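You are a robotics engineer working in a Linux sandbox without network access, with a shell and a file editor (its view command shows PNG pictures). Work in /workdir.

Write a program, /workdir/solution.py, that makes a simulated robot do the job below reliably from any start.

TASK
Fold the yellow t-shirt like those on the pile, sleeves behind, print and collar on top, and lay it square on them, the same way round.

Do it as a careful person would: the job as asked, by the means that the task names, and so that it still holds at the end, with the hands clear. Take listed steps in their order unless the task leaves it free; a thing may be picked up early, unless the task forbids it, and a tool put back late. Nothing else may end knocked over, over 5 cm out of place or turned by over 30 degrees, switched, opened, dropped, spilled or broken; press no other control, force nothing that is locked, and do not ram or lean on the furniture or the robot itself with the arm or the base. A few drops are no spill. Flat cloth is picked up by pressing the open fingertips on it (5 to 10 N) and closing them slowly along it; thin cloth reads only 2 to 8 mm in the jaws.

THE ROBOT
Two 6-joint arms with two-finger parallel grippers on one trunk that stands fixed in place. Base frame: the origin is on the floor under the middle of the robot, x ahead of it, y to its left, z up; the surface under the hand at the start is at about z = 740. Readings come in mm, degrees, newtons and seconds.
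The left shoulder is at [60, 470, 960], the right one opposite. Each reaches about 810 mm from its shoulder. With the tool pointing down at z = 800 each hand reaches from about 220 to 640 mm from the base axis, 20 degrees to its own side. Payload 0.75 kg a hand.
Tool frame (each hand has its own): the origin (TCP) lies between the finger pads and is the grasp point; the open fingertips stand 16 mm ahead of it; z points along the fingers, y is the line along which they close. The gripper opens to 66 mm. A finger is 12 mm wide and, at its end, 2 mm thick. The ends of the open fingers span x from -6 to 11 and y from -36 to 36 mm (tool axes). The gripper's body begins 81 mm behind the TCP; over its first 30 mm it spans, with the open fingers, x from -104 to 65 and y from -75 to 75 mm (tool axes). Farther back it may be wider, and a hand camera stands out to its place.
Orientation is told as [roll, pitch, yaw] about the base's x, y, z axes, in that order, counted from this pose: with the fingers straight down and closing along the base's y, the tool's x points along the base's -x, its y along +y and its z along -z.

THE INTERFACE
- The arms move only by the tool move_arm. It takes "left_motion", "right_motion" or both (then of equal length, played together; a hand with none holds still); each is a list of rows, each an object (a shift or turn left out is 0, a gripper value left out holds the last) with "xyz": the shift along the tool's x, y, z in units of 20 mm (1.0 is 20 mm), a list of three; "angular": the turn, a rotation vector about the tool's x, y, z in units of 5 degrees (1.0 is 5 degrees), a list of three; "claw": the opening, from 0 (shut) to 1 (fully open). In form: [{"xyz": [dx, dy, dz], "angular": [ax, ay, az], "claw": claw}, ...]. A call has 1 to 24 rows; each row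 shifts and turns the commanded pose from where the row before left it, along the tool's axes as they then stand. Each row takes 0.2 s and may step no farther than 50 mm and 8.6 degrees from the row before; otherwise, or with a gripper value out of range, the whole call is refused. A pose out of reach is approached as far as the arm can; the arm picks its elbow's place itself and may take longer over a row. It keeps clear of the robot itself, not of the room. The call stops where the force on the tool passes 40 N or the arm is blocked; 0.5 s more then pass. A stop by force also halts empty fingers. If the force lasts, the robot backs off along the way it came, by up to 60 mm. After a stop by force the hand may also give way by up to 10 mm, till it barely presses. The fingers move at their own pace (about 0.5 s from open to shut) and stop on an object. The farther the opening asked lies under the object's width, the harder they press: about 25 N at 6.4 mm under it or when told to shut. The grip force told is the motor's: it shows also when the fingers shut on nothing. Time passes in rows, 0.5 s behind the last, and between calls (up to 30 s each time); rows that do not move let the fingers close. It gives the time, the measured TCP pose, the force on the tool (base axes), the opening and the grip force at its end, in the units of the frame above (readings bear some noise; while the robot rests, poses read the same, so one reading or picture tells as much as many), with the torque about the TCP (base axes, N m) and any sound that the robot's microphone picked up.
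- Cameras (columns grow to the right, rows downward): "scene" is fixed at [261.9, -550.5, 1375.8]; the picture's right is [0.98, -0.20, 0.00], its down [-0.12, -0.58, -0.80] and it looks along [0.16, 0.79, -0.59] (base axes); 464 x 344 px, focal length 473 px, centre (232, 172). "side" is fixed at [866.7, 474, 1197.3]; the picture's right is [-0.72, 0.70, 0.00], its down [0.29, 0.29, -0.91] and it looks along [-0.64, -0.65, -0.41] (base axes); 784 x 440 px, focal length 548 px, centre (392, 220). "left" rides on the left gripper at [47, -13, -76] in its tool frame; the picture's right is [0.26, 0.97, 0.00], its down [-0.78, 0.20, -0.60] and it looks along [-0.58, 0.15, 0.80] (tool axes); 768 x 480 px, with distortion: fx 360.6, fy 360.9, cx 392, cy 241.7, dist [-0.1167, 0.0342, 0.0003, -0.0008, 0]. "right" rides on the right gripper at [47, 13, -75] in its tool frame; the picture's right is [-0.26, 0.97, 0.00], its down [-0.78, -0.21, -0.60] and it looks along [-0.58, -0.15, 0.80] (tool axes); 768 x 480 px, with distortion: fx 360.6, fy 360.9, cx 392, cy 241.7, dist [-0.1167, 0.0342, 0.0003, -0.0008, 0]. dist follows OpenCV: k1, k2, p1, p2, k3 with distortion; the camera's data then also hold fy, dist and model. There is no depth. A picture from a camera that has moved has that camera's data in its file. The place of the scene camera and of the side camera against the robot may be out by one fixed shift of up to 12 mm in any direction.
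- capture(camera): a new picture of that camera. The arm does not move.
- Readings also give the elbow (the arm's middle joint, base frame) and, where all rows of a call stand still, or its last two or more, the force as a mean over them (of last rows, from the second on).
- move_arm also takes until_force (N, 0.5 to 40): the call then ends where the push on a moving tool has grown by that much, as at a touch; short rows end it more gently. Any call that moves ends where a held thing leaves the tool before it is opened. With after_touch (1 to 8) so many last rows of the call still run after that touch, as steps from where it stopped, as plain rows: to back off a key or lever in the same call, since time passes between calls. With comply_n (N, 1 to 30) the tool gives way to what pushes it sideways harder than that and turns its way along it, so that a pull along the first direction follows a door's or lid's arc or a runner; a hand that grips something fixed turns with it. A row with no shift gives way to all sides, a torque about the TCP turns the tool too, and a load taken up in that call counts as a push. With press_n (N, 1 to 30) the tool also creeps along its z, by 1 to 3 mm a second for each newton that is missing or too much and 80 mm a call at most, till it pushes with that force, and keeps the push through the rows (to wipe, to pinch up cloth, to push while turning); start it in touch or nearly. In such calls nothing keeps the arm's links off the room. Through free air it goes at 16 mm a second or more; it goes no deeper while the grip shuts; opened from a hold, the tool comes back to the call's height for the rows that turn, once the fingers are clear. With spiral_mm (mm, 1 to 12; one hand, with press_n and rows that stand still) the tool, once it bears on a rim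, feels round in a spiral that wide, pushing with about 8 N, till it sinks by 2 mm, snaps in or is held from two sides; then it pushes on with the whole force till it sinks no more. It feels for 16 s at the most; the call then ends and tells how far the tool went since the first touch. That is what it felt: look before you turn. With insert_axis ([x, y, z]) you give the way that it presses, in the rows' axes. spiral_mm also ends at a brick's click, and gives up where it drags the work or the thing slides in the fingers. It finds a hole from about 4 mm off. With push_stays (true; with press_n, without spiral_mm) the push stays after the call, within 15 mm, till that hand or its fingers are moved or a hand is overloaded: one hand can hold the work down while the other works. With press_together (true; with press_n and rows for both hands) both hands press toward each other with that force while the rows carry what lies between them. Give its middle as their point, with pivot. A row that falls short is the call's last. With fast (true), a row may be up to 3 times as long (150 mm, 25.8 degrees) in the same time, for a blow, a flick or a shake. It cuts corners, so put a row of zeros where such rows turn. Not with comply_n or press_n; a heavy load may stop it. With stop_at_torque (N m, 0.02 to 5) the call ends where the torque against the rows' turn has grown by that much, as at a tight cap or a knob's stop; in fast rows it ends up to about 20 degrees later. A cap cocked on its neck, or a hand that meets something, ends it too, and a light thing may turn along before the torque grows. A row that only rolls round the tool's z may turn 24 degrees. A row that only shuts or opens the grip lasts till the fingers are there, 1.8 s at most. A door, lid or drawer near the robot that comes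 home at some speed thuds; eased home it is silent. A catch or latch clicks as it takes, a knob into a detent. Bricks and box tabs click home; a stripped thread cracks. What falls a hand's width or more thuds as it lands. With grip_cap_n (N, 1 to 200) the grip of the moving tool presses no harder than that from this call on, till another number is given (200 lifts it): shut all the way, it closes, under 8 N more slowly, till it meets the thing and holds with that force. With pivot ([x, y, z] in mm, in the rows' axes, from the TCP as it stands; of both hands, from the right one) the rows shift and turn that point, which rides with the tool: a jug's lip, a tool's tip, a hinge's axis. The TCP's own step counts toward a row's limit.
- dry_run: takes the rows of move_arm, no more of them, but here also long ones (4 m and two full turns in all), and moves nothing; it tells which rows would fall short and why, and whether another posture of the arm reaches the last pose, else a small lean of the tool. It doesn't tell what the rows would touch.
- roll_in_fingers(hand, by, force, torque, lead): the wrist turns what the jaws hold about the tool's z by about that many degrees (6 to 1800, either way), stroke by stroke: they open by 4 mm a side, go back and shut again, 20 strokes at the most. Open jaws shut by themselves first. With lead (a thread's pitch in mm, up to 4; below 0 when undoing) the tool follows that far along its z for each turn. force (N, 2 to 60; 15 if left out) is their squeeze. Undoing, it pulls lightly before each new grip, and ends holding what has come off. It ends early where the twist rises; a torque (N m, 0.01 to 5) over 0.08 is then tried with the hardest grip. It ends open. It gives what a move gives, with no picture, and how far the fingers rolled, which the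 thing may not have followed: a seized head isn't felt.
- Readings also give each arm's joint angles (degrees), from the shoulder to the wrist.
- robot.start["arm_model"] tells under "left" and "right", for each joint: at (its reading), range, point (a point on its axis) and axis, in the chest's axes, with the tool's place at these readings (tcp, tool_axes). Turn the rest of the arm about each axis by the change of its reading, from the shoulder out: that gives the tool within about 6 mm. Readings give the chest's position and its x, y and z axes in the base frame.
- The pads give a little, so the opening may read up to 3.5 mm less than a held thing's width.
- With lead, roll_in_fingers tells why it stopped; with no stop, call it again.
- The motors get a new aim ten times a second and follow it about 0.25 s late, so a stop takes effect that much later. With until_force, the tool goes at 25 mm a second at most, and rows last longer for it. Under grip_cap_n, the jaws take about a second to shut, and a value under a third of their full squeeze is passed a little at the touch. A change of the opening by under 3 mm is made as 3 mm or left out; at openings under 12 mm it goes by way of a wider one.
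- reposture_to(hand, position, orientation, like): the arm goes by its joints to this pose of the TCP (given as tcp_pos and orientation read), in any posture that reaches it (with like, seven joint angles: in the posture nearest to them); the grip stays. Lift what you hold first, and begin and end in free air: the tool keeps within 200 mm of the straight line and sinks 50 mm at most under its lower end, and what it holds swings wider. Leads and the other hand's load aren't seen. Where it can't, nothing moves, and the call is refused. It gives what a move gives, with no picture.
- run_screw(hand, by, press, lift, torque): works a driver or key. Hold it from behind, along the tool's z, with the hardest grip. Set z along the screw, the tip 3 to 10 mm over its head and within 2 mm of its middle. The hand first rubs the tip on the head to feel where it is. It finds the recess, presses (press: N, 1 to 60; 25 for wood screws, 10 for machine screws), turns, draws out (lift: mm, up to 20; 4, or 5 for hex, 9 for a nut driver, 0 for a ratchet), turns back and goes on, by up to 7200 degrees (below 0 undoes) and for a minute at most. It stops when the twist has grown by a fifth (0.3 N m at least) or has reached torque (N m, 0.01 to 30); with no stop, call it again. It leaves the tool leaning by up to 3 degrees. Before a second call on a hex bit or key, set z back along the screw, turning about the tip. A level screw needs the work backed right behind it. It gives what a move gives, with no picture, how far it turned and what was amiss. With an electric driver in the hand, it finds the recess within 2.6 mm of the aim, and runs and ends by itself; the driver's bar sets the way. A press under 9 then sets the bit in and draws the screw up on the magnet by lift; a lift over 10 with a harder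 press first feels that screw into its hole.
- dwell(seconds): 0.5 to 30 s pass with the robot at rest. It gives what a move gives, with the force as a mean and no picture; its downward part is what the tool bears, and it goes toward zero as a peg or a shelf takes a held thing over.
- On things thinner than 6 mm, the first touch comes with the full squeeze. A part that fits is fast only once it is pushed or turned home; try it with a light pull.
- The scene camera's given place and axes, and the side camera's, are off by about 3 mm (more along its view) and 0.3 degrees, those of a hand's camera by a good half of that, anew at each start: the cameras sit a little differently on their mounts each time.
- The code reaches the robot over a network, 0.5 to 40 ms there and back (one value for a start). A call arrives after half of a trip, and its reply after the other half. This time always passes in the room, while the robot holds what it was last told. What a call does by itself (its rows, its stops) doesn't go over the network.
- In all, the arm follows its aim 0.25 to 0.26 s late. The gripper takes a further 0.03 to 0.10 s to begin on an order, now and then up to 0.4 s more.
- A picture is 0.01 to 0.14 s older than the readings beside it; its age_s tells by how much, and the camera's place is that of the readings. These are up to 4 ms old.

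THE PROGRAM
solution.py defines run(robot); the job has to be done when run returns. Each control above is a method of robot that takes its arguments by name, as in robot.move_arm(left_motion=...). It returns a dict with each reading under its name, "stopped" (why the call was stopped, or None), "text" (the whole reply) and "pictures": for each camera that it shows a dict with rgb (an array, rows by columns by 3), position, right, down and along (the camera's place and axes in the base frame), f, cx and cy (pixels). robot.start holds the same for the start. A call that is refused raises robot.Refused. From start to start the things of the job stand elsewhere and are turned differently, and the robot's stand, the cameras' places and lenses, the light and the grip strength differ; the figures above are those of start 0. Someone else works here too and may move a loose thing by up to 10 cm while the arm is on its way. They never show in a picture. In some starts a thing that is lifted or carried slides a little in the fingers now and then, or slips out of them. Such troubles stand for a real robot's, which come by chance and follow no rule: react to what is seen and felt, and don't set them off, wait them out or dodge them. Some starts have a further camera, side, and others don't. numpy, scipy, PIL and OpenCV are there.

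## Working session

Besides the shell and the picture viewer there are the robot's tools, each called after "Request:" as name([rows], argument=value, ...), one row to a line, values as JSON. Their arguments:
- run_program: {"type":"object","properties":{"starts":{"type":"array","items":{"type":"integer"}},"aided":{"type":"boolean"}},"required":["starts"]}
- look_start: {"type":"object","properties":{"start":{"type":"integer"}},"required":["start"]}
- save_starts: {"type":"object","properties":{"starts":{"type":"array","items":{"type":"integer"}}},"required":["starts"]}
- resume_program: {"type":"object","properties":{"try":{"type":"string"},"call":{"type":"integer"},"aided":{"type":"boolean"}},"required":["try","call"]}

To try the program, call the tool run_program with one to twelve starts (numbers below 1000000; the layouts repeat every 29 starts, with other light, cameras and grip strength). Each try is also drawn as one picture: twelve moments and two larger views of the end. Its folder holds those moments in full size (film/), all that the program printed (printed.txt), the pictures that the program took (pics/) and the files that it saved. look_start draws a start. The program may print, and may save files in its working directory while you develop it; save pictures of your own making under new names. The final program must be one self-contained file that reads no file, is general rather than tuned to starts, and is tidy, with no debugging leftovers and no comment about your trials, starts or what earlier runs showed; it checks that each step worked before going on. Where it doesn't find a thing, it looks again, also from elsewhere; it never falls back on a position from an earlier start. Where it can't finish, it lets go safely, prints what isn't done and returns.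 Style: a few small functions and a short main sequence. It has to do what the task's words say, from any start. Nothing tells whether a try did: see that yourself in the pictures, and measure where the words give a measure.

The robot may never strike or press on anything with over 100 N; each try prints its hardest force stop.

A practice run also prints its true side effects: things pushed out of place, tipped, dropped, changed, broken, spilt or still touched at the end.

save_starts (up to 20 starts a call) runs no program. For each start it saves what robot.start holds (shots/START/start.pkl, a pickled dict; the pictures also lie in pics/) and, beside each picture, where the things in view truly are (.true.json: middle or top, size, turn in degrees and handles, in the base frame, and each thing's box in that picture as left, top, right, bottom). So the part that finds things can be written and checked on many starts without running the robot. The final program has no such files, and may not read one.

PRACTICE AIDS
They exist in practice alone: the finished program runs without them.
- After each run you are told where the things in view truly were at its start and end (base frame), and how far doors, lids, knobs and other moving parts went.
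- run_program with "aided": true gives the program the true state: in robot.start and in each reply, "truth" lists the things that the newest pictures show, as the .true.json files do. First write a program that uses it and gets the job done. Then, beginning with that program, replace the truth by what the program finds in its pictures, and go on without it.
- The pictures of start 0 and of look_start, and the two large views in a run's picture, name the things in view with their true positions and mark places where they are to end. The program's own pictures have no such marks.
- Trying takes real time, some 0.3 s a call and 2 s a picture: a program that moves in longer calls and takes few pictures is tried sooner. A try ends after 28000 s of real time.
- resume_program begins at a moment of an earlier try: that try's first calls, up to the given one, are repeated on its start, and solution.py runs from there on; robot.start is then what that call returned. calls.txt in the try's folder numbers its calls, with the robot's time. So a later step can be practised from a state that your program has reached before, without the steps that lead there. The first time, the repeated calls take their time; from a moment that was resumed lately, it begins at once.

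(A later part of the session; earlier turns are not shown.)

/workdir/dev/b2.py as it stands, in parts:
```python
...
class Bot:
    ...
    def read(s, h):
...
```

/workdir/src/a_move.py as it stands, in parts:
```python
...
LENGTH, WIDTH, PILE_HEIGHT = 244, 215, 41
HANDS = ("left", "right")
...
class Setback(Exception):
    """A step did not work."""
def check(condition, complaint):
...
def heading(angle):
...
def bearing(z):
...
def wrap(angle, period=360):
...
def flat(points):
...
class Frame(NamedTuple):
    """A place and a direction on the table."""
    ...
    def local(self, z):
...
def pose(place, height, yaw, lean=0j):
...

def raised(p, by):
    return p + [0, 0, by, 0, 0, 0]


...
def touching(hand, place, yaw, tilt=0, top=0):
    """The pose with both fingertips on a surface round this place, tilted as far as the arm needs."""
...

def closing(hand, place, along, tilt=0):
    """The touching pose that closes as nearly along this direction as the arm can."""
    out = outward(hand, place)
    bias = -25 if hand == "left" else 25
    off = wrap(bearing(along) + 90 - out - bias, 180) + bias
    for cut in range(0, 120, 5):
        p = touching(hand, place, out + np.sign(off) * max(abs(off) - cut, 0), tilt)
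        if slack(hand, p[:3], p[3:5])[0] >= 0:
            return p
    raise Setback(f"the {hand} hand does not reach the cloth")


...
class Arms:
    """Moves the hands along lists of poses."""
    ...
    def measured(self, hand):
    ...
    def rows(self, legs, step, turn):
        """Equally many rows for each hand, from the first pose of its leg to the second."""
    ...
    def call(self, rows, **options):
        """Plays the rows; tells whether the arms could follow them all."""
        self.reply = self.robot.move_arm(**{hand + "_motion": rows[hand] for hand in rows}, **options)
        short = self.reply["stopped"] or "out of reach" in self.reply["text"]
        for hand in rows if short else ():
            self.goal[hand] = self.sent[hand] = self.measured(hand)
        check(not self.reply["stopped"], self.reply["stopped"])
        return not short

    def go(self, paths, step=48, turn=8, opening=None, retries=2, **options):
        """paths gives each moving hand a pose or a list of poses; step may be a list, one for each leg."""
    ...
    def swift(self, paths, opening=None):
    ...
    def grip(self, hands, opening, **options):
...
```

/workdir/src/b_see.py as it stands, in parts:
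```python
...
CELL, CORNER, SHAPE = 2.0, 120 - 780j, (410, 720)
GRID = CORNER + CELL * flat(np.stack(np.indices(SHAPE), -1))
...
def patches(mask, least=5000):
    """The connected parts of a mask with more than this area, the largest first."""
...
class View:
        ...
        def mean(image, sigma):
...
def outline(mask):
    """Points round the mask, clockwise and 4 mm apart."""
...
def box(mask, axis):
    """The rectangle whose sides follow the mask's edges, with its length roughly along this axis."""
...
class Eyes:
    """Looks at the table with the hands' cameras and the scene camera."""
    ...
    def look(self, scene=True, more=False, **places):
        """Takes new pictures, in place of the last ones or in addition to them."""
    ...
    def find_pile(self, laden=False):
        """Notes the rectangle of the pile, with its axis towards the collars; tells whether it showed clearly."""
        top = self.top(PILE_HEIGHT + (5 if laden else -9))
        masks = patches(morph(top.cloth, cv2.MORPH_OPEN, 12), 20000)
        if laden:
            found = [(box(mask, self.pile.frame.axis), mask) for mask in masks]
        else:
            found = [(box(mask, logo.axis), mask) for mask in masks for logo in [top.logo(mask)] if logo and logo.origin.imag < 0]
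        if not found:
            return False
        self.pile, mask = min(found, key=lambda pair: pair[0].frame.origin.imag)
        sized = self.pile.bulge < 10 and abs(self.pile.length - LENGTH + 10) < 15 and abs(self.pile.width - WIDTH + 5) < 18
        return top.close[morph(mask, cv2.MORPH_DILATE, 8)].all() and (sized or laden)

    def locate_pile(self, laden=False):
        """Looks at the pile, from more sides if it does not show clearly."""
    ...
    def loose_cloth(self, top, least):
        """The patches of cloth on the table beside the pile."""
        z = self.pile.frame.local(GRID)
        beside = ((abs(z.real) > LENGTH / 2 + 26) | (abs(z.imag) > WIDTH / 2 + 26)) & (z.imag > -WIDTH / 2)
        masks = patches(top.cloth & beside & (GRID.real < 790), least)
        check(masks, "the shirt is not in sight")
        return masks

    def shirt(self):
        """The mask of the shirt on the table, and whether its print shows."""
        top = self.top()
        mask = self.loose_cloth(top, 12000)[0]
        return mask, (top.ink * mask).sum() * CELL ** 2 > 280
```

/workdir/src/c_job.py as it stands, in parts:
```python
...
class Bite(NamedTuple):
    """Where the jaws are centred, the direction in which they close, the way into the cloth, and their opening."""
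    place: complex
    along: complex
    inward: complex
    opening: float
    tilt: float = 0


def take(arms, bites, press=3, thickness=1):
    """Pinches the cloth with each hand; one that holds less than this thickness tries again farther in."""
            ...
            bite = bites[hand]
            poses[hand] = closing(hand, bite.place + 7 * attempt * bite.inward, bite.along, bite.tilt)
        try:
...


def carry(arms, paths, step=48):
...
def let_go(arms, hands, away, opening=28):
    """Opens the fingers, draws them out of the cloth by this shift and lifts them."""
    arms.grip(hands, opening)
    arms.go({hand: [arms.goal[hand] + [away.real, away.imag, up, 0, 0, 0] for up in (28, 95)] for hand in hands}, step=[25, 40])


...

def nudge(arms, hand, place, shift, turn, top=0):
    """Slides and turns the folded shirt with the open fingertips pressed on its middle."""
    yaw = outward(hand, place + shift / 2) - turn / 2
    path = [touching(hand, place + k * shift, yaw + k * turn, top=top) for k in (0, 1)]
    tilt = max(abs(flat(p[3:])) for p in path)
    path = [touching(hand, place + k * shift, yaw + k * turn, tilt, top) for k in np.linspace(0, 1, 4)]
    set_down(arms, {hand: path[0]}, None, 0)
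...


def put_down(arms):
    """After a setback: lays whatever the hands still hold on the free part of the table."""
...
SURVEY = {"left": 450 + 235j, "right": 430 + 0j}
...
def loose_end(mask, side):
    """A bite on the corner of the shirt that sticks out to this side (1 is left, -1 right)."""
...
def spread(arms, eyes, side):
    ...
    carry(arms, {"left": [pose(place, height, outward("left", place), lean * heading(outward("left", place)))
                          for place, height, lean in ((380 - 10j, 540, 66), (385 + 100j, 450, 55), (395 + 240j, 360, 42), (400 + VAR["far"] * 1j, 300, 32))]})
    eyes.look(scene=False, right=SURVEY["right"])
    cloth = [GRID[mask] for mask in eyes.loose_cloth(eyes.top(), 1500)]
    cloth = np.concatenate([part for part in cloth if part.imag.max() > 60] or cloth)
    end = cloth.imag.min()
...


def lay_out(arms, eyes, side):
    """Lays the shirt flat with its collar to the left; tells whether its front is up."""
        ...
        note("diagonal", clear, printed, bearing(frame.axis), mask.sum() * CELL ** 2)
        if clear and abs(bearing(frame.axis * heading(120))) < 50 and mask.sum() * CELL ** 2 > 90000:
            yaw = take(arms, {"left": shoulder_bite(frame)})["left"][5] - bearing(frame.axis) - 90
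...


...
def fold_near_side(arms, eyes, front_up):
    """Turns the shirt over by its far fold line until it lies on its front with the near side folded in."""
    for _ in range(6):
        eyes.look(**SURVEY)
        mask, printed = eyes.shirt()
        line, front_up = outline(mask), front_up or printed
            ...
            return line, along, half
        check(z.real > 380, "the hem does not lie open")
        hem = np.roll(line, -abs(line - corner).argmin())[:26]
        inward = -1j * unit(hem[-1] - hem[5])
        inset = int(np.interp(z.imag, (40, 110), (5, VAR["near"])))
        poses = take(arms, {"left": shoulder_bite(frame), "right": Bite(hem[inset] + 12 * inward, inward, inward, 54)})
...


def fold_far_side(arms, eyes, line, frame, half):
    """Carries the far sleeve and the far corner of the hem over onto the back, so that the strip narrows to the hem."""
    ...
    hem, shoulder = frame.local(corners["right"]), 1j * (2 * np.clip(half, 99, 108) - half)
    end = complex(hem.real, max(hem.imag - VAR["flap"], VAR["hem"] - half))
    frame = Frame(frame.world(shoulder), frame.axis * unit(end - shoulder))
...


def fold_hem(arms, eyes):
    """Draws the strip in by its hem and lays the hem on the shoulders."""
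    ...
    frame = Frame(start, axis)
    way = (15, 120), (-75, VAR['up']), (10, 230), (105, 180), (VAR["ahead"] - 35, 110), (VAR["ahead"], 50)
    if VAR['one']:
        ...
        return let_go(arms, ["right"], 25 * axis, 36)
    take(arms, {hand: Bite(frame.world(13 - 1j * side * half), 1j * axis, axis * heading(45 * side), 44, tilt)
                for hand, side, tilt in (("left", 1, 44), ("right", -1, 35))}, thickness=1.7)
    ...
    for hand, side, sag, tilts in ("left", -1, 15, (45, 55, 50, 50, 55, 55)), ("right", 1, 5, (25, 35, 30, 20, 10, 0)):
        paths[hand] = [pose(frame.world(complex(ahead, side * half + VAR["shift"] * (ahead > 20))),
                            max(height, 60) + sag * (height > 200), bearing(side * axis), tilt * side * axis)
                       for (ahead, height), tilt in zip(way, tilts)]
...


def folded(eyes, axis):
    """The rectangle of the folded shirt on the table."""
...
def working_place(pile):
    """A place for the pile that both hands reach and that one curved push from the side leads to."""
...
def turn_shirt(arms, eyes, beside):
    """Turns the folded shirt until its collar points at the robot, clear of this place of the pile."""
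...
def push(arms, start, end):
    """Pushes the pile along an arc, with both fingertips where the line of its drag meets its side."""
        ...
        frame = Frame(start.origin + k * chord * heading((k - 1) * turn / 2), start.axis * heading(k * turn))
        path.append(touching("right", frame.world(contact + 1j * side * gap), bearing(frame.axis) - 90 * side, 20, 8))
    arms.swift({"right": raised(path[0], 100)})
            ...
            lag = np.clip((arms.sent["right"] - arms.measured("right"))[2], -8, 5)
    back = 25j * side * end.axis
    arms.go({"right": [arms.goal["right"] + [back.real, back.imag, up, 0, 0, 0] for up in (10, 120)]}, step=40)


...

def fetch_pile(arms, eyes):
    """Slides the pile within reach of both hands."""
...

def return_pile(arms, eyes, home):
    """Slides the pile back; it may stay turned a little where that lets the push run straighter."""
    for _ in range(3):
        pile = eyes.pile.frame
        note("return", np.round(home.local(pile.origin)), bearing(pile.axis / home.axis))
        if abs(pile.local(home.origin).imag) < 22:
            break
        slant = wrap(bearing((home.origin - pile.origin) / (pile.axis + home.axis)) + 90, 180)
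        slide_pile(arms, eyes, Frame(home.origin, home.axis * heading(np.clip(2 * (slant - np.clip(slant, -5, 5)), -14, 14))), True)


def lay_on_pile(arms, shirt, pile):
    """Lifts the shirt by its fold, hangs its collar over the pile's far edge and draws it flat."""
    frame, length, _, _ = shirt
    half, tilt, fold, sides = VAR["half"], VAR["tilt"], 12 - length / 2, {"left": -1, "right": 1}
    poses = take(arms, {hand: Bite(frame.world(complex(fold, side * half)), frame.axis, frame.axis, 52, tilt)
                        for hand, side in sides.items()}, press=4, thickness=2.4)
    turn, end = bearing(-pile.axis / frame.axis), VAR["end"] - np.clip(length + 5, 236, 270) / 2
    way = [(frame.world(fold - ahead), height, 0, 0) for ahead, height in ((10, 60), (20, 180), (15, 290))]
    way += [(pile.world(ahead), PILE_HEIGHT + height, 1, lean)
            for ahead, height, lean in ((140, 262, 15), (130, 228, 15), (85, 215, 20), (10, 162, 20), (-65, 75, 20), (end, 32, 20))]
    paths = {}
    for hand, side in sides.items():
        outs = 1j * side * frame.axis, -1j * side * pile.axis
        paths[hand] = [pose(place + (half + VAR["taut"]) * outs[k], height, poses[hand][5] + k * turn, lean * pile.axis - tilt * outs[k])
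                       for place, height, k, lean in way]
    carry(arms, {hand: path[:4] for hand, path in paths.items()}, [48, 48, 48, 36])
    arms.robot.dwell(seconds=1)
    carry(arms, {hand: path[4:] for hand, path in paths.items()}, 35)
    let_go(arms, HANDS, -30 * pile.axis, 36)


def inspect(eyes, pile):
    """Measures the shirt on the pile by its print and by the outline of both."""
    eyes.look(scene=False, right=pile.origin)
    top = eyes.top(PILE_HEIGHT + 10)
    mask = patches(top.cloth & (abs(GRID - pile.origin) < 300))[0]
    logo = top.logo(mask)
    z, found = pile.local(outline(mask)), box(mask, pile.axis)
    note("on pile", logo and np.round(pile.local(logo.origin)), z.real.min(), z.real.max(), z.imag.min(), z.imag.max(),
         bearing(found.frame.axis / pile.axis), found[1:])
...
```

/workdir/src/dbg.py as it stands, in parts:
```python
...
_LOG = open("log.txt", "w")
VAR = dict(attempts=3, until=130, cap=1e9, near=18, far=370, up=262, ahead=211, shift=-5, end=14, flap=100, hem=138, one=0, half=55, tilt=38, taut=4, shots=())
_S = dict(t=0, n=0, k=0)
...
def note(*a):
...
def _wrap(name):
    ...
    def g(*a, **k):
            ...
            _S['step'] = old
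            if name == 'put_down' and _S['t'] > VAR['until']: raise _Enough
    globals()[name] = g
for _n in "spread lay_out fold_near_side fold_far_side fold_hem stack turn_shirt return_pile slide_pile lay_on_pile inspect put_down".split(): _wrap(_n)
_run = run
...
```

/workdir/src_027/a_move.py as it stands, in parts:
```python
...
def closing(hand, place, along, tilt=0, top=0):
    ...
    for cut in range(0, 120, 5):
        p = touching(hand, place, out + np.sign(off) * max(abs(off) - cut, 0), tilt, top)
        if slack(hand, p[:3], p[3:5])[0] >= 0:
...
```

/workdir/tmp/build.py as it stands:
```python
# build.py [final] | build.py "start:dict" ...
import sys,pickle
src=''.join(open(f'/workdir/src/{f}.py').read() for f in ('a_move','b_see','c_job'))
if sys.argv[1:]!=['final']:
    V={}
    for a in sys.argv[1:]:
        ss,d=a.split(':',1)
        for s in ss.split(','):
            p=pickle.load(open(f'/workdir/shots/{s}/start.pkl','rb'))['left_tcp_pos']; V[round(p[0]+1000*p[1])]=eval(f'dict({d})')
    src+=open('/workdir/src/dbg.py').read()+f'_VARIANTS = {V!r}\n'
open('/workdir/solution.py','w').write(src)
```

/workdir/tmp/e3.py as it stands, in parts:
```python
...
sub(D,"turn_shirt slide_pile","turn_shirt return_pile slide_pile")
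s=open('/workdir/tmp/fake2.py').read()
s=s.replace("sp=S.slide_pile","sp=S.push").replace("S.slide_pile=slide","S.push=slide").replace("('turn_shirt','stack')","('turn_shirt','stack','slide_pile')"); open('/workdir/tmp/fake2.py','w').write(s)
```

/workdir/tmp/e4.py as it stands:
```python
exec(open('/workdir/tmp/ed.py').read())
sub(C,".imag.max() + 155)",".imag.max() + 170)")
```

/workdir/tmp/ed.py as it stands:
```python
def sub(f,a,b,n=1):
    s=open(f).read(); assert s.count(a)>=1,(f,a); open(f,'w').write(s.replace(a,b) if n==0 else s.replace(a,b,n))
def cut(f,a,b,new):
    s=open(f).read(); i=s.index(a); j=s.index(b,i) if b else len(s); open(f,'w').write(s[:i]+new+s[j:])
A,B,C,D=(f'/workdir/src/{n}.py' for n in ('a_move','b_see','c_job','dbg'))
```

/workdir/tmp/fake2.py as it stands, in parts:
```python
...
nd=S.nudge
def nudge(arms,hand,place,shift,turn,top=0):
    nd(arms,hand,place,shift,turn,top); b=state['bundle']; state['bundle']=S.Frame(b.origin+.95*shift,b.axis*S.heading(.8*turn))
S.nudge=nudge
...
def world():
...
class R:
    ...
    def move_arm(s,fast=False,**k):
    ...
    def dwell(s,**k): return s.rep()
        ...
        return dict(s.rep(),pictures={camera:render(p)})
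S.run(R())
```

View /workdir/tmp/a.png

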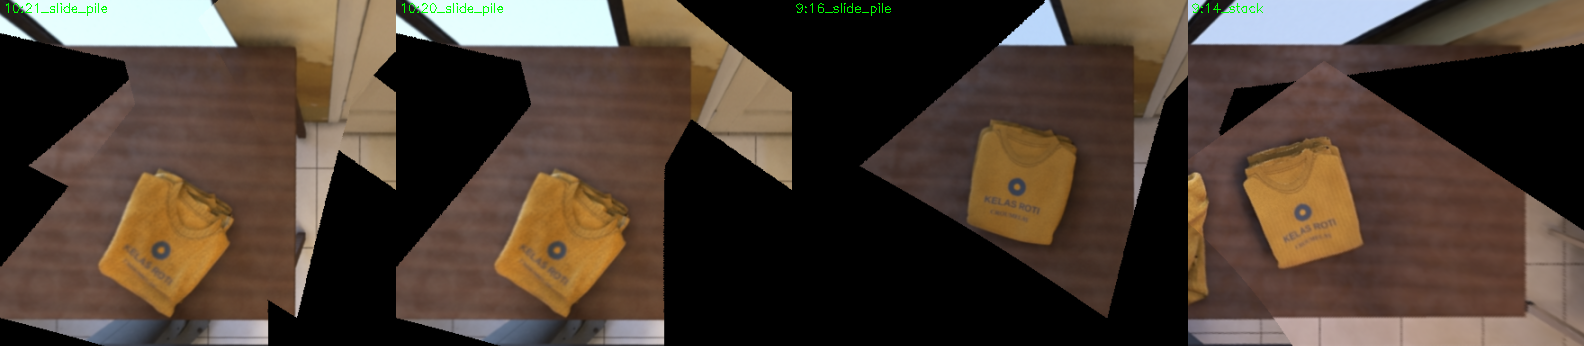

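```bash
cd /workdir && cat > tmp/e5.py <<'EOF'
exec(open('/workdir/tmp/ed.py').read())
# --- moving
sub(A,'''def closing(hand, place, along, tilt=0):''','''def closing(hand, place, along, tilt, top):''')
sub(A,'''max(abs(off) - cut, 0), tilt)''','''max(abs(off) - cut, 0), tilt, top)''')
sub(A,'''        self.reply = self.robot.move_arm(**{hand + "_motion": rows[hand] for hand in rows}, **options)
        short = self.reply["stopped"] or "out of reach" in self.reply["text"]
        for hand in rows if short else ():
            self.goal[hand] = self.sent[hand] = self.measured(hand)
''','''        try:
            self.reply = self.robot.move_arm(**{hand + "_motion": rows[hand] for hand in rows}, **options)
        except self.robot.Refused as refusal:
            self.reply = dict(self.reply, stopped=str(refusal))
        short = self.reply["stopped"] or "out of reach" in self.reply["text"]
        for hand in rows if short else ():
            self.goal[hand] = self.sent[hand] = self.measured(hand)
''')
# --- seeing
cut(B,'''        if laden:
            found =''','''        sized =''','''        if laden:
            found = [(box(mask, self.pile.frame.axis), mask) for mask in masks if abs(GRID[mask].mean() - self.pile.frame.origin) < 220]
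        else:
            found = [(box(mask, logo.axis), mask) for mask in masks for logo in [top.logo(mask)] if logo and logo.origin.imag < 0]
        if not found:
            return False
        self.pile, mask = min(found, key=lambda pair: pair[0].frame.origin.imag)
''')
sub(B,'''sized = self.pile.bulge < 10 and abs(self.pile.length - LENGTH + 10) < 15 and abs(self.pile.width - WIDTH + 5) < 18''',
 '''sized = self.pile.bulge < 15 and abs(self.pile.length - LENGTH + 8) < 18 and abs(self.pile.width - WIDTH) < 22''')
sub(B,'''        masks = patches(top.cloth & beside & (GRID.real < 790), least)
        check(masks, "the shirt is not in sight")
        return masks
''','''        return patches(top.cloth & beside & (GRID.real < 790), least)
''')
cut(B,'''    def shirt(self):''',None,'''    def shirt(self):
        """The mask of the shirt on the table, and whether its print shows; looks again if it is not in sight."""
        for place in None, 380 + 80j, 560 + 330j:
            if place:
                self.look(more=True, left=place)
            top = self.top()
            for mask in self.loose_cloth(top, 12000):
                return mask, (top.ink * mask).sum() * CELL ** 2 > 280
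        raise Setback("the shirt is not in sight")

''')
# --- job
sub(C,'''    tilt: float = 0
''','''    tilt: float = 0
    top: float = 0
''')
sub(C,"bite.along, bite.tilt)","bite.along, bite.tilt, bite.top)")
sub(C,'''def nudge(arms, hand, place, shift, turn, top=0):''','''def nudge(arms, hand, place, shift, turn):''')
sub(C,"yaw + k * turn, top=top) for","yaw + k * turn) for")
sub(C,"yaw + k * turn, tilt, top) for","yaw + k * turn, tilt) for")
sub(C,'''(400 + VAR["far"] * 1j, 300, 32)''','''(400 + 370j, 300, 32)''')
sub(C,'''    cloth = np.concatenate([part''','''    check(cloth, "the shirt does not hang down to the table")
    cloth = np.concatenate([part''')
sub(C,"CELL ** 2 > 90000","CELL ** 2 > 98000")
sub(C,'''    for _ in range(6):
        eyes.look(**SURVEY)
        mask, printed''','''    for _ in range(5):
        eyes.look(**SURVEY)
        mask, printed''')
sub(C,'''check(z.real > 380, "the hem''','''check(z.real > 420 and z.imag > 40, "the hem''')
sub(C,'''(5, VAR["near"])''','''(5, 18)''')
sub(C,'''max(hem.imag - VAR["flap"], VAR["hem"] - half)''','''max(hem.imag - 100, 138 - half)''')
cut(C,'''    way = (15, 120)''','''    take(arms, {hand: Bite(frame.world(13''','''    way = (15, 120), (-75, 262), (10, 230), (105, 180), (176, 110), (211, 60)
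''')
sub(C,'''side * half + VAR["shift"] * (ahead > 20))),
                            max(height, 60) + sag''','''side * half - 11 * (ahead > 20))),
                            height + sag''')
cut(C,'''        path.append(touching("right", frame.world(contact''','''def fetch_pile''','''        path.append(touching("right", frame.world(contact + 1j * side * gap), bearing(frame.axis) - 90 * side, 14, -2))
    arms.swift({"right": raised(path[0], 100)})
    with suppress(Setback):
        arms.go({"right": path}, step=24)
    back = 25j * side * end.axis
    arms.go({"right": [arms.goal["right"] + [back.real, back.imag, up, 0, 0, 0] for up in (15, 125)]}, step=40)


def slide_pile(arms, eyes, goal, laden=False):
    """Pushes the pile from its side towards this place and looks where it has got to."""
    with suppress(Setback):
        push(arms, eyes.pile.frame, goal)
        eyes.pile = eyes.pile._replace(frame=goal)
    eyes.locate_pile(laden)


''')
cut(C,'''def return_pile''',None,'''def return_pile(arms, eyes, home):
    """Slides the pile back; it may stay turned a little where that lets the push run straighter."""
    for _ in range(4):
        pile = eyes.pile.frame
        note("return", np.round(home.local(pile.origin)), bearing(pile.axis / home.axis))
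        if abs(pile.local(home.origin).imag) < 22:
            break
        slant = wrap(bearing((home.origin - pile.origin) / (pile.axis + home.axis)) + 90, 180)
        slide_pile(arms, eyes, Frame(home.origin, home.axis * heading(np.clip(2 * (slant - np.clip(slant, -5, 5)), -12, 12))), True)
    if abs(eyes.pile.frame.origin - home.origin) > 50:
        print("Not done: the pile is not back in its place.")


def lay_on_pile(arms, shirt, pile):
    """Lifts the shirt by its fold, hangs its collar over the pile's far edge and draws it flat."""
    frame, length, _, _ = shirt
    half, tilt, fold, sides = 55, 38, 12 - length / 2, {"left": -1, "right": 1}
    poses = take(arms, {hand: Bite(frame.world(complex(fold, side * half)), frame.axis, frame.axis, 52, tilt)
                        for hand, side in sides.items()}, press=4, thickness=2.4)
    turn, end = bearing(-pile.axis / frame.axis), VAR["end"] - np.clip(length + 5, 236, 270) / 2
    way = [(frame.world(fold - ahead), height, 0, 0) for ahead, height in ((10, 60), (20, 180), (15, 290))]
    way += [(pile.world(ahead - 5j), PILE_HEIGHT + height, 1, lean)
            for ahead, height, lean in ((140, 262, 15), (130, 228, 15), (85, 215, 20), (10, 162, 20), (-65, 75, 20), (end, VAR["low"], 20))]
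    paths = {}
    for hand, side in sides.items():
        outs = 1j * side * frame.axis, -1j * side * pile.axis
        paths[hand] = [pose(place + (half + 4) * outs[k], height, poses[hand][5] + k * turn, lean * pile.axis - tilt * outs[k])
                       for place, height, k, lean in way]
    carry(arms, {hand: path[:4] for hand, path in paths.items()}, [48, 48, 48, 36])
    arms.robot.dwell(seconds=1)
    carry(arms, {hand: path[4:] for hand, path in paths.items()}, 35)
    if VAR["soft"]:
        arms.grip(HANDS, 15)
        arms.go({hand: shifted(arms.goal[hand], -16 * pile.axis, 8) for hand in HANDS}, step=10)
    let_go(arms, HANDS, (-16 if VAR["soft"] else -30) * pile.axis, 36)


def lies_square(eyes, pile):
    """Judges the shirt on the pile by its print and by the outline of both."""
    eyes.look(scene=False, right=pile.origin)
    top = eyes.top(PILE_HEIGHT + 10)
    masks = patches(top.cloth & (abs(GRID - pile.origin) < 300))
    if not masks or eyes.loose_cloth(top, 12000):
        return False
    logo, z, found = top.logo(masks[0]), pile.local(outline(masks[0])), box(masks[0], pile.axis)
    note("on pile", logo and np.round(pile.local(logo.origin)), logo and bearing(logo.axis / pile.axis), z.real.min(), z.real.max(), z.imag.min(), z.imag.max(),
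         bearing(found.frame.axis / pile.axis), found[1:])
    within = abs(z.real).max() < LENGTH / 2 + 22 and abs(z.imag).max() < WIDTH / 2 + 22
    return within and found.width < WIDTH + 23 and found.bulge < 12 and logo and abs(pile.local(logo.origin)) < 24


def take_off(arms, eyes, pile):
    """Moves the shirt from the pile, or from beside it, to the free part of the table."""
    if not any(map(arms.holds, HANDS)):
        eyes.look(**SURVEY)
        beside = eyes.loose_cloth(eyes.top(), 8000)
        on_top = Bite(pile.world(-75 + 45j), pile.axis, pile.axis, 52, top=PILE_HEIGHT)
        with suppress(Setback):
            take(arms, {"left": loose_end(beside[0], 1) if beside else on_top})
    put_down(arms)


def stack(arms, eyes, last_try):
    """Slides the pile within reach of both hands, lays the shirt on it, and slides it back; tells whether it lies square."""
    frame = turn_shirt(arms, eyes, working_place(eyes.locate_pile()))
    home = eyes.locate_pile()
    note("home", np.round(home.origin), bearing(home.axis))
    try:
        place = fetch_pile(arms, eyes)
        eyes.look(left=frame.origin + 40j)
        lay_on_pile(arms, folded(eyes, frame.axis), place)
        square = lies_square(eyes, place)
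        check(square or last_try, "the shirt does not lie square on the pile")
        return square
    except Setback:
        take_off(arms, eyes, eyes.pile.frame)
        eyes.locate_pile()
        raise
    finally:
        return_pile(arms, eyes, home)


def run(robot):
    arms, eyes = Arms(robot), None
    for attempt in range(VAR["attempts"]):
        try:
            eyes = eyes or Eyes(robot, arms)
            eyes.locate_pile()
            eyes.look(**SURVEY)
            front_up = lay_out(arms, eyes, 1 if attempt else -1)
            fold_far_side(arms, eyes, *fold_near_side(arms, eyes, front_up))
            fold_hem(arms, eyes)
            square = stack(arms, eyes, attempt >= VAR["attempts"] - 2)
            print("The shirt lies folded on the pile." if square else "Not done: the shirt lies on the pile, but not square.")
            return
        except Setback as setback:
            print("Setback:", setback)
            put_down(arms)
    print("Not done: the shirt is not folded on the pile.")
''')
sub(A,'''def raised(p, by):
    return p + [0, 0, by, 0, 0, 0]
''','''def shifted(p, shift, up):
    return p + [shift.real, shift.imag, up, 0, 0, 0]


def raised(p, up):
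    return shifted(p, 0j, up)
''')
sub(C,"arms.goal[hand] + [away.real, away.imag, up, 0, 0, 0] for","shifted(arms.goal[hand], away, up) for")
sub(C,'''    back = 25j * side * end.axis
    arms.go({"right": [arms.goal["right"] + [back.real, back.imag, up, 0, 0, 0] for up''','''    arms.go({"right": [shifted(arms.goal["right"], 25j * side * end.axis, up) for up''')
cut(D,"VAR = dict(","\n","VAR = dict(attempts=5, until=200, cap=1e9, end=16, low=30, soft=0, shots=())")
sub(D,"lay_on_pile inspect put_down","lay_on_pile lies_square take_off put_down")
sub(D,"if name == 'put_down' and _S['t'] > VAR['until']: raise _Enough","if name == 'spread' and old == 'lay_out' and _S['t'] > VAR['until'] + 60: raise _Enough")
for f in 'fin','hc': sub(f'/workdir/tmp/{f}.py','inspect','lies_square',0)
sub('/workdir/tmp/fake2.py','def nudge(arms,hand,place,shift,turn,top=0):\n    nd(arms,hand,place,shift,turn,top)','def nudge(arms,hand,place,shift,turn):\n    nd(arms,hand,place,shift,turn)')
EOF
python3 tmp/e5.py; sed -i "s/^S.run(R())/if os.environ.get('BAD'): S.lies_square=lambda *a: False; S.VAR['until']=100\nS.VAR['soft']=1\nS.run(R())/" tmp/fake2.py; python3 tmp/build.py && python3 tmp/fake2.py 24 583-320j 12; grep '!!\|CRASH\|SETB\|Error' tmp/f/log.txt | cut -c1-170 | head -20;  BAD=1 python3 tmp/fake2.py 24 483-420j -20; grep '!!\|CRASH\|SETB\|Error' tmp/f/log.txt | cut -c1-170 | head -20
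```

```text
The shirt lies folded on the pile.
141s #108   !! pile right [479.8  97.7 776.5  13.4  40.8  71.8] 791.4
141s #108   !! pile right [479.8  97.7 765.9  13.4  40.8  71.8] 780.8
141s #108   !! pile right [479.8  97.7 755.2  14.1  41.5  71.8] 769.2
142s #109   !! pile right [479.8  97.7 755.2  14.1  41.5  71.8] 769.2
Setback: the shirt does not lie square on the pile
141s #108   !! pile right [480.7  74.6 766.    8.7  37.   76.8] 789.9
141s #108   !! pile right [480.7  74.6 755.4   8.7  37.   76.8] 779.2
142s #109   !! pile right [480.7  74.6 755.4   8.7  37.   76.8] 779.2
153s #116   !! path left [ 305.7 -145.6  833.    31.3  -29.4  -71. ] 30.6 [ 176.7 -220.1  829.3]
184s #137 SETBACK stack the shirt does not lie square on the pile
```

```bash
cd /workdir && python3 tmp/build.py "1,3,13,15,17,20:soft=1,low=26"
```

```text
(no output)
```

Request:
run_program(starts=[1,2,3,4,13,14,15,16,17,19,20,21], aided=true)

```text
start 1: the program ran to its end; ended at 276 s after 168 calls; force stops 0; side effects: tee is still touched; picture: runs/053_start1/film.png
truly, at the start (base frame, mm): yellow t-shirt middle [458.0, 349.0, 777.0], its own corners (two of the hem, then the upper outer ends) [[438.0, 392.0, 741.0], [469.0, 352.0, 742.0], [420.0, 250.0, 741.0], [429.0, 317.0, 741.0]], the middle of its top edge [446.0, 318.0, 801.0], 16% lying open; folded yellow t-shirt middle [492.0, -262.0, 771.0], turned -58.0 degrees; folded yellow t-shirt middle [497.0, -253.0, 750.0], turned -61.0 degrees
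truly, at the end (base frame, mm): yellow t-shirt middle [436.0, 367.0, 963.0], its own corners (two of the hem, then the upper outer ends) [[442.0, 342.0, 822.0], [461.0, 367.0, 774.0], [472.0, 417.0, 828.0], [441.0, 345.0, 953.0]], the middle of its top edge [451.0, 359.0, 999.0], 11% lying open
Setback: the shirt does not lie square on the pile
Setback: the shirt does not hang down to the table

start 2: the program ran to its end; ended at 287 s after 180 calls; force stops 0; side effects: tee is still touched; picture: runs/053_start2/film.png
truly, at the start (base frame, mm): yellow t-shirt middle [356.0, 196.0, 777.0], its own corners (two of the hem, then the upper outer ends) [[331.0, 235.0, 741.0], [366.0, 200.0, 742.0], [331.0, 93.0, 741.0], [331.0, 160.0, 741.0]], the middle of its top edge [348.0, 163.0, 801.0], 16% lying open
truly, at the end (base frame, mm): yellow t-shirt middle [424.0, 361.0, 955.0], its own corners (two of the hem, then the upper outer ends) [[385.0, 347.0, 820.0], [448.0, 322.0, 777.0], [428.0, 368.0, 815.0], [442.0, 339.0, 1013.0]], the middle of its top edge [426.0, 330.0, 938.0], 9% lying open
Setback: the shirt does not lie square on the pile
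Setback: the shirt does not hang down to the table

start 3: the program ran to its end; ended at 271 s after 164 calls; force stops 0; side effects: tee is still touched; picture: runs/053_start3/film.png
truly, at the start (base frame, mm): yellow t-shirt middle [432.0, 243.0, 777.0], its own corners (two of the hem, then the upper outer ends) [[409.0, 284.0, 741.0], [443.0, 247.0, 742.0], [403.0, 141.0, 741.0], [406.0, 209.0, 741.0]], the middle of its top edge [423.0, 211.0, 801.0], 16% lying open; folded yellow t-shirt middle [426.0, -431.0, 771.0], turned -68.0 degrees; folded yellow t-shirt middle [434.0, -420.0, 750.0], turned -71.0 degrees
truly, at the end (base frame, mm): yellow t-shirt middle [429.0, 348.0, 965.0], its own corners (two of the hem, then the upper outer ends) [[428.0, 391.0, 789.0], [420.0, 318.0, 746.0], [408.0, 361.0, 1027.0], [453.0, 354.0, 993.0]], the middle of its top edge [445.0, 385.0, 969.0], 9% lying open
Setback: the shirt does not lie square on the pile

start 4: the program ran to its end; ended at 265 s after 162 calls; force stops 0; side effects: tee is still touched; picture: runs/053_start4/film.png
truly, at the start (base frame, mm): yellow t-shirt middle [354.0, 169.0, 777.0], its own corners (two of the hem, then the upper outer ends) [[341.0, 215.0, 741.0], [365.0, 170.0, 742.0], [302.0, 77.0, 741.0], [321.0, 142.0, 741.0]], the middle of its top edge [338.0, 140.0, 801.0], 16% lying open; folded yellow t-shirt middle [437.0, -351.0, 771.0], turned -97.0 degrees; folded yellow t-shirt middle [446.0, -355.0, 750.0], turned -100.0 degrees
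truly, at the end (base frame, mm): yellow t-shirt middle [434.0, 367.0, 889.0], its own corners (two of the hem, then the upper outer ends) [[442.0, 373.0, 1027.0], [431.0, 358.0, 813.0], [444.0, 270.0, 746.0], [418.0, 353.0, 803.0]], the middle of its top edge [424.0, 378.0, 749.0], 10% lying open
Setback: the shirt does not lie square on the pile
Setback: the shirt does not hang down to the table

start 13: the program ran to its end; ended at 265 s after 168 calls; force stops 0; side effects: tee is still touched; picture: runs/053_start13/film.png
truly, at the start (base frame, mm): yellow t-shirt middle [409.0, 281.0, 777.0], its own corners (two of the hem, then the upper outer ends) [[374.0, 313.0, 741.0], [418.0, 288.0, 742.0], [413.0, 176.0, 741.0], [395.0, 241.0, 741.0]], the middle of its top edge [410.0, 248.0, 801.0], 16% lying open; folded yellow t-shirt middle [409.0, -280.0, 771.0], turned -109.0 degrees; folded yellow t-shirt middle [419.0, -279.0, 750.0], turned -112.0 degrees
truly, at the end (base frame, mm): yellow t-shirt middle [424.0, 375.0, 914.0], its own corners (two of the hem, then the upper outer ends) [[417.0, 349.0, 954.0], [408.0, 322.0, 813.0], [466.0, 353.0, 742.0], [470.0, 364.0, 879.0]], the middle of its top edge [397.0, 365.0, 813.0], 12% lying open
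Setback: the shirt does not lie square on the pile

start 14: the program ran to its end; ended at 182 s after 110 calls; force stops 0; side effects: none; picture: runs/053_start14/film.png
truly, at the start (base frame, mm): yellow t-shirt middle [389.0, 265.0, 777.0], its own corners (two of the hem, then the upper outer ends) [[379.0, 311.0, 741.0], [400.0, 265.0, 742.0], [330.0, 177.0, 741.0], [354.0, 240.0, 741.0]], the middle of its top edge [370.0, 237.0, 801.0], 16% lying open; folded yellow t-shirt middle [397.0, -355.0, 771.0], turned -95.0 degrees; folded yellow t-shirt middle [406.0, -357.0, 750.0], turned -97.0 degrees
truly, at the end (base frame, mm): yellow t-shirt middle [380.0, -360.0, 795.0], its own corners (two of the hem, then the upper outer ends) [[492.0, -311.0, 785.0], [461.0, -418.0, 788.0], [434.0, -336.0, 797.0], [407.0, -440.0, 795.0]], the middle of its top edge [502.0, -398.0, 783.0], 27% lying open
The shirt lies folded on the pile.

start 15: the program ran to its end; ended at 213 s after 112 calls; force stops 0; side effects: none; picture: runs/053_start15/film.png
truly, at the start (base frame, mm): yellow t-shirt middle [422.0, 261.0, 777.0], its own corners (two of the hem, then the upper outer ends) [[409.0, 307.0, 741.0], [433.0, 262.0, 742.0], [370.0, 169.0, 741.0], [389.0, 234.0, 741.0]], the middle of its top edge [406.0, 232.0, 801.0], 16% lying open; folded yellow t-shirt middle [519.0, -358.0, 771.0], turned -88.0 degrees; folded yellow t-shirt middle [528.0, -353.0, 750.0], turned -91.0 degrees
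truly, at the end (base frame, mm): yellow t-shirt middle [491.0, -351.0, 796.0], its own corners (two of the hem, then the upper outer ends) [[628.0, -300.0, 777.0], [528.0, -456.0, 777.0], [540.0, -343.0, 795.0], [527.0, -416.0, 796.0]], the middle of its top edge [597.0, -376.0, 787.0], 25% lying open
The shirt lies folded on the pile.

start 16: the program ran to its end; ended at 308 s after 183 calls; force stops 0; side effects: tee is still touched; picture: runs/053_start16/film.png
truly, at the start (base frame, mm): yellow t-shirt middle [349.0, 348.0, 777.0], its own corners (two of the hem, then the upper outer ends) [[328.0, 390.0, 741.0], [360.0, 351.0, 742.0], [312.0, 248.0, 741.0], [320.0, 316.0, 741.0]], the middle of its top edge [337.0, 316.0, 801.0], 16% lying open; folded yellow t-shirt middle [408.0, -287.0, 771.0], turned -73.0 degrees; folded yellow t-shirt middle [417.0, -274.0, 750.0], turned -75.0 degrees
truly, at the end (base frame, mm): yellow t-shirt middle [406.0, 147.0, 751.0], its own corners (two of the hem, then the upper outer ends) [[459.0, -80.0, 742.0], [473.0, -65.0, 752.0], [557.0, 251.0, 747.0], [498.0, 227.0, 741.0]], the middle of its top edge [316.0, 386.0, 755.0], 51% lying open; folded yellow t-shirt middle [417.0, -274.0, 750.0], turned -75.0 degrees; folded yellow t-shirt middle [408.0, -287.0, 771.0], turned -73.0 degrees
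Setback: stopped in row 10 (left hand): the held thing left the tool; the commanded pose is now the measured one
Setback: the hem does not lie open

start 17: the program ran to its end; ended at 191 s after 120 calls; force stops 0; side effects: none; picture: runs/053_start17/film.png
truly, at the start (base frame, mm): yellow t-shirt middle [371.0, 198.0, 777.0], its own corners (two of the hem, then the upper outer ends) [[342.0, 236.0, 741.0], [381.0, 204.0, 742.0], [356.0, 94.0, 741.0], [350.0, 161.0, 741.0]], the middle of its top edge [366.0, 166.0, 801.0], 16% lying open
truly, at the end (base frame, mm): yellow t-shirt middle [450.0, -508.0, 794.0], its own corners (two of the hem, then the upper outer ends) [[568.0, -466.0, 785.0], [537.0, -586.0, 786.0], [499.0, -473.0, 796.0], [487.0, -547.0, 786.0]], the middle of its top edge [569.0, -540.0, 780.0], 28% lying open
The shirt lies folded on the pile.

start 19: the program ran to its end; ended at 283 s after 171 calls; force stops 0; side effects: tee is still touched; picture: runs/053_start19/film.png
truly, at the start (base frame, mm): yellow t-shirt middle [471.0, 334.0, 777.0], its own corners (two of the hem, then the upper outer ends) [[444.0, 373.0, 741.0], [482.0, 339.0, 742.0], [451.0, 230.0, 741.0], [449.0, 298.0, 741.0]], the middle of its top edge [465.0, 301.0, 801.0], 16% lying open; folded yellow t-shirt middle [583.0, -320.0, 771.0], turned -78.0 degrees; folded yellow t-shirt middle [594.0, -307.0, 750.0], turned -81.0 degrees
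truly, at the end (base frame, mm): yellow t-shirt middle [425.0, 326.0, 864.0], its own corners (two of the hem, then the upper outer ends) [[429.0, 358.0, 1008.0], [391.0, 334.0, 931.0], [364.0, 228.0, 742.0], [362.0, 287.0, 744.0]], the middle of its top edge [408.0, 219.0, 742.0], 14% lying open
Setback: the right hand does not reach the cloth
Setback: the right hand does not reach the cloth
Setback: the shirt's lowest corner is not on the table

start 20: the program ran to its end; ended at 291 s after 184 calls; force stops 0; side effects: tee is still touched; picture: runs/053_start20/film.png
truly, at the start (base frame, mm): yellow t-shirt middle [376.0, 212.0, 777.0], its own corners (two of the hem, then the upper outer ends) [[355.0, 254.0, 741.0], [387.0, 216.0, 742.0], [343.0, 112.0, 741.0], [349.0, 180.0, 741.0]], the middle of its top edge [366.0, 181.0, 801.0], 16% lying open; folded yellow t-shirt middle [385.0, -280.0, 771.0], turned -78.0 degrees; folded yellow t-shirt middle [396.0, -267.0, 750.0], turned -81.0 degrees
truly, at the end (base frame, mm): yellow t-shirt middle [432.0, 371.0, 906.0], its own corners (two of the hem, then the upper outer ends) [[359.0, 338.0, 877.0], [451.0, 311.0, 752.0], [494.0, 348.0, 746.0], [418.0, 368.0, 1040.0]], the middle of its top edge [407.0, 346.0, 824.0], 11% lying open
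Setback: the shirt does not lie square on the pile
Setback: the shirt does not hang down to the table
Setback: the shirt does not hang down to the table

start 21: the program ran to its end; ended at 272 s after 162 calls; force stops 0; side effects: tee is still touched; picture: runs/053_start21/film.png
truly, at the start (base frame, mm): yellow t-shirt middle [461.0, 219.0, 777.0], its own corners (two of the hem, then the upper outer ends) [[458.0, 266.0, 741.0], [472.0, 217.0, 742.0], [389.0, 140.0, 741.0], [422.0, 200.0, 741.0]], the middle of its top edge [438.0, 194.0, 801.0], 16% lying open; folded yellow t-shirt middle [441.0, -382.0, 771.0], turned -103.0 degrees; folded yellow t-shirt middle [451.0, -385.0, 750.0], turned -105.0 degrees
truly, at the end (base frame, mm): yellow t-shirt middle [424.0, 354.0, 936.0], its own corners (two of the hem, then the upper outer ends) [[389.0, 353.0, 774.0], [479.0, 304.0, 742.0], [437.0, 424.0, 791.0], [394.0, 337.0, 991.0]], the middle of its top edge [438.0, 368.0, 1010.0], 10% lying open
Setback: the shirt does not lie square on the pile
Setback: the right hand does not reach the cloth
```

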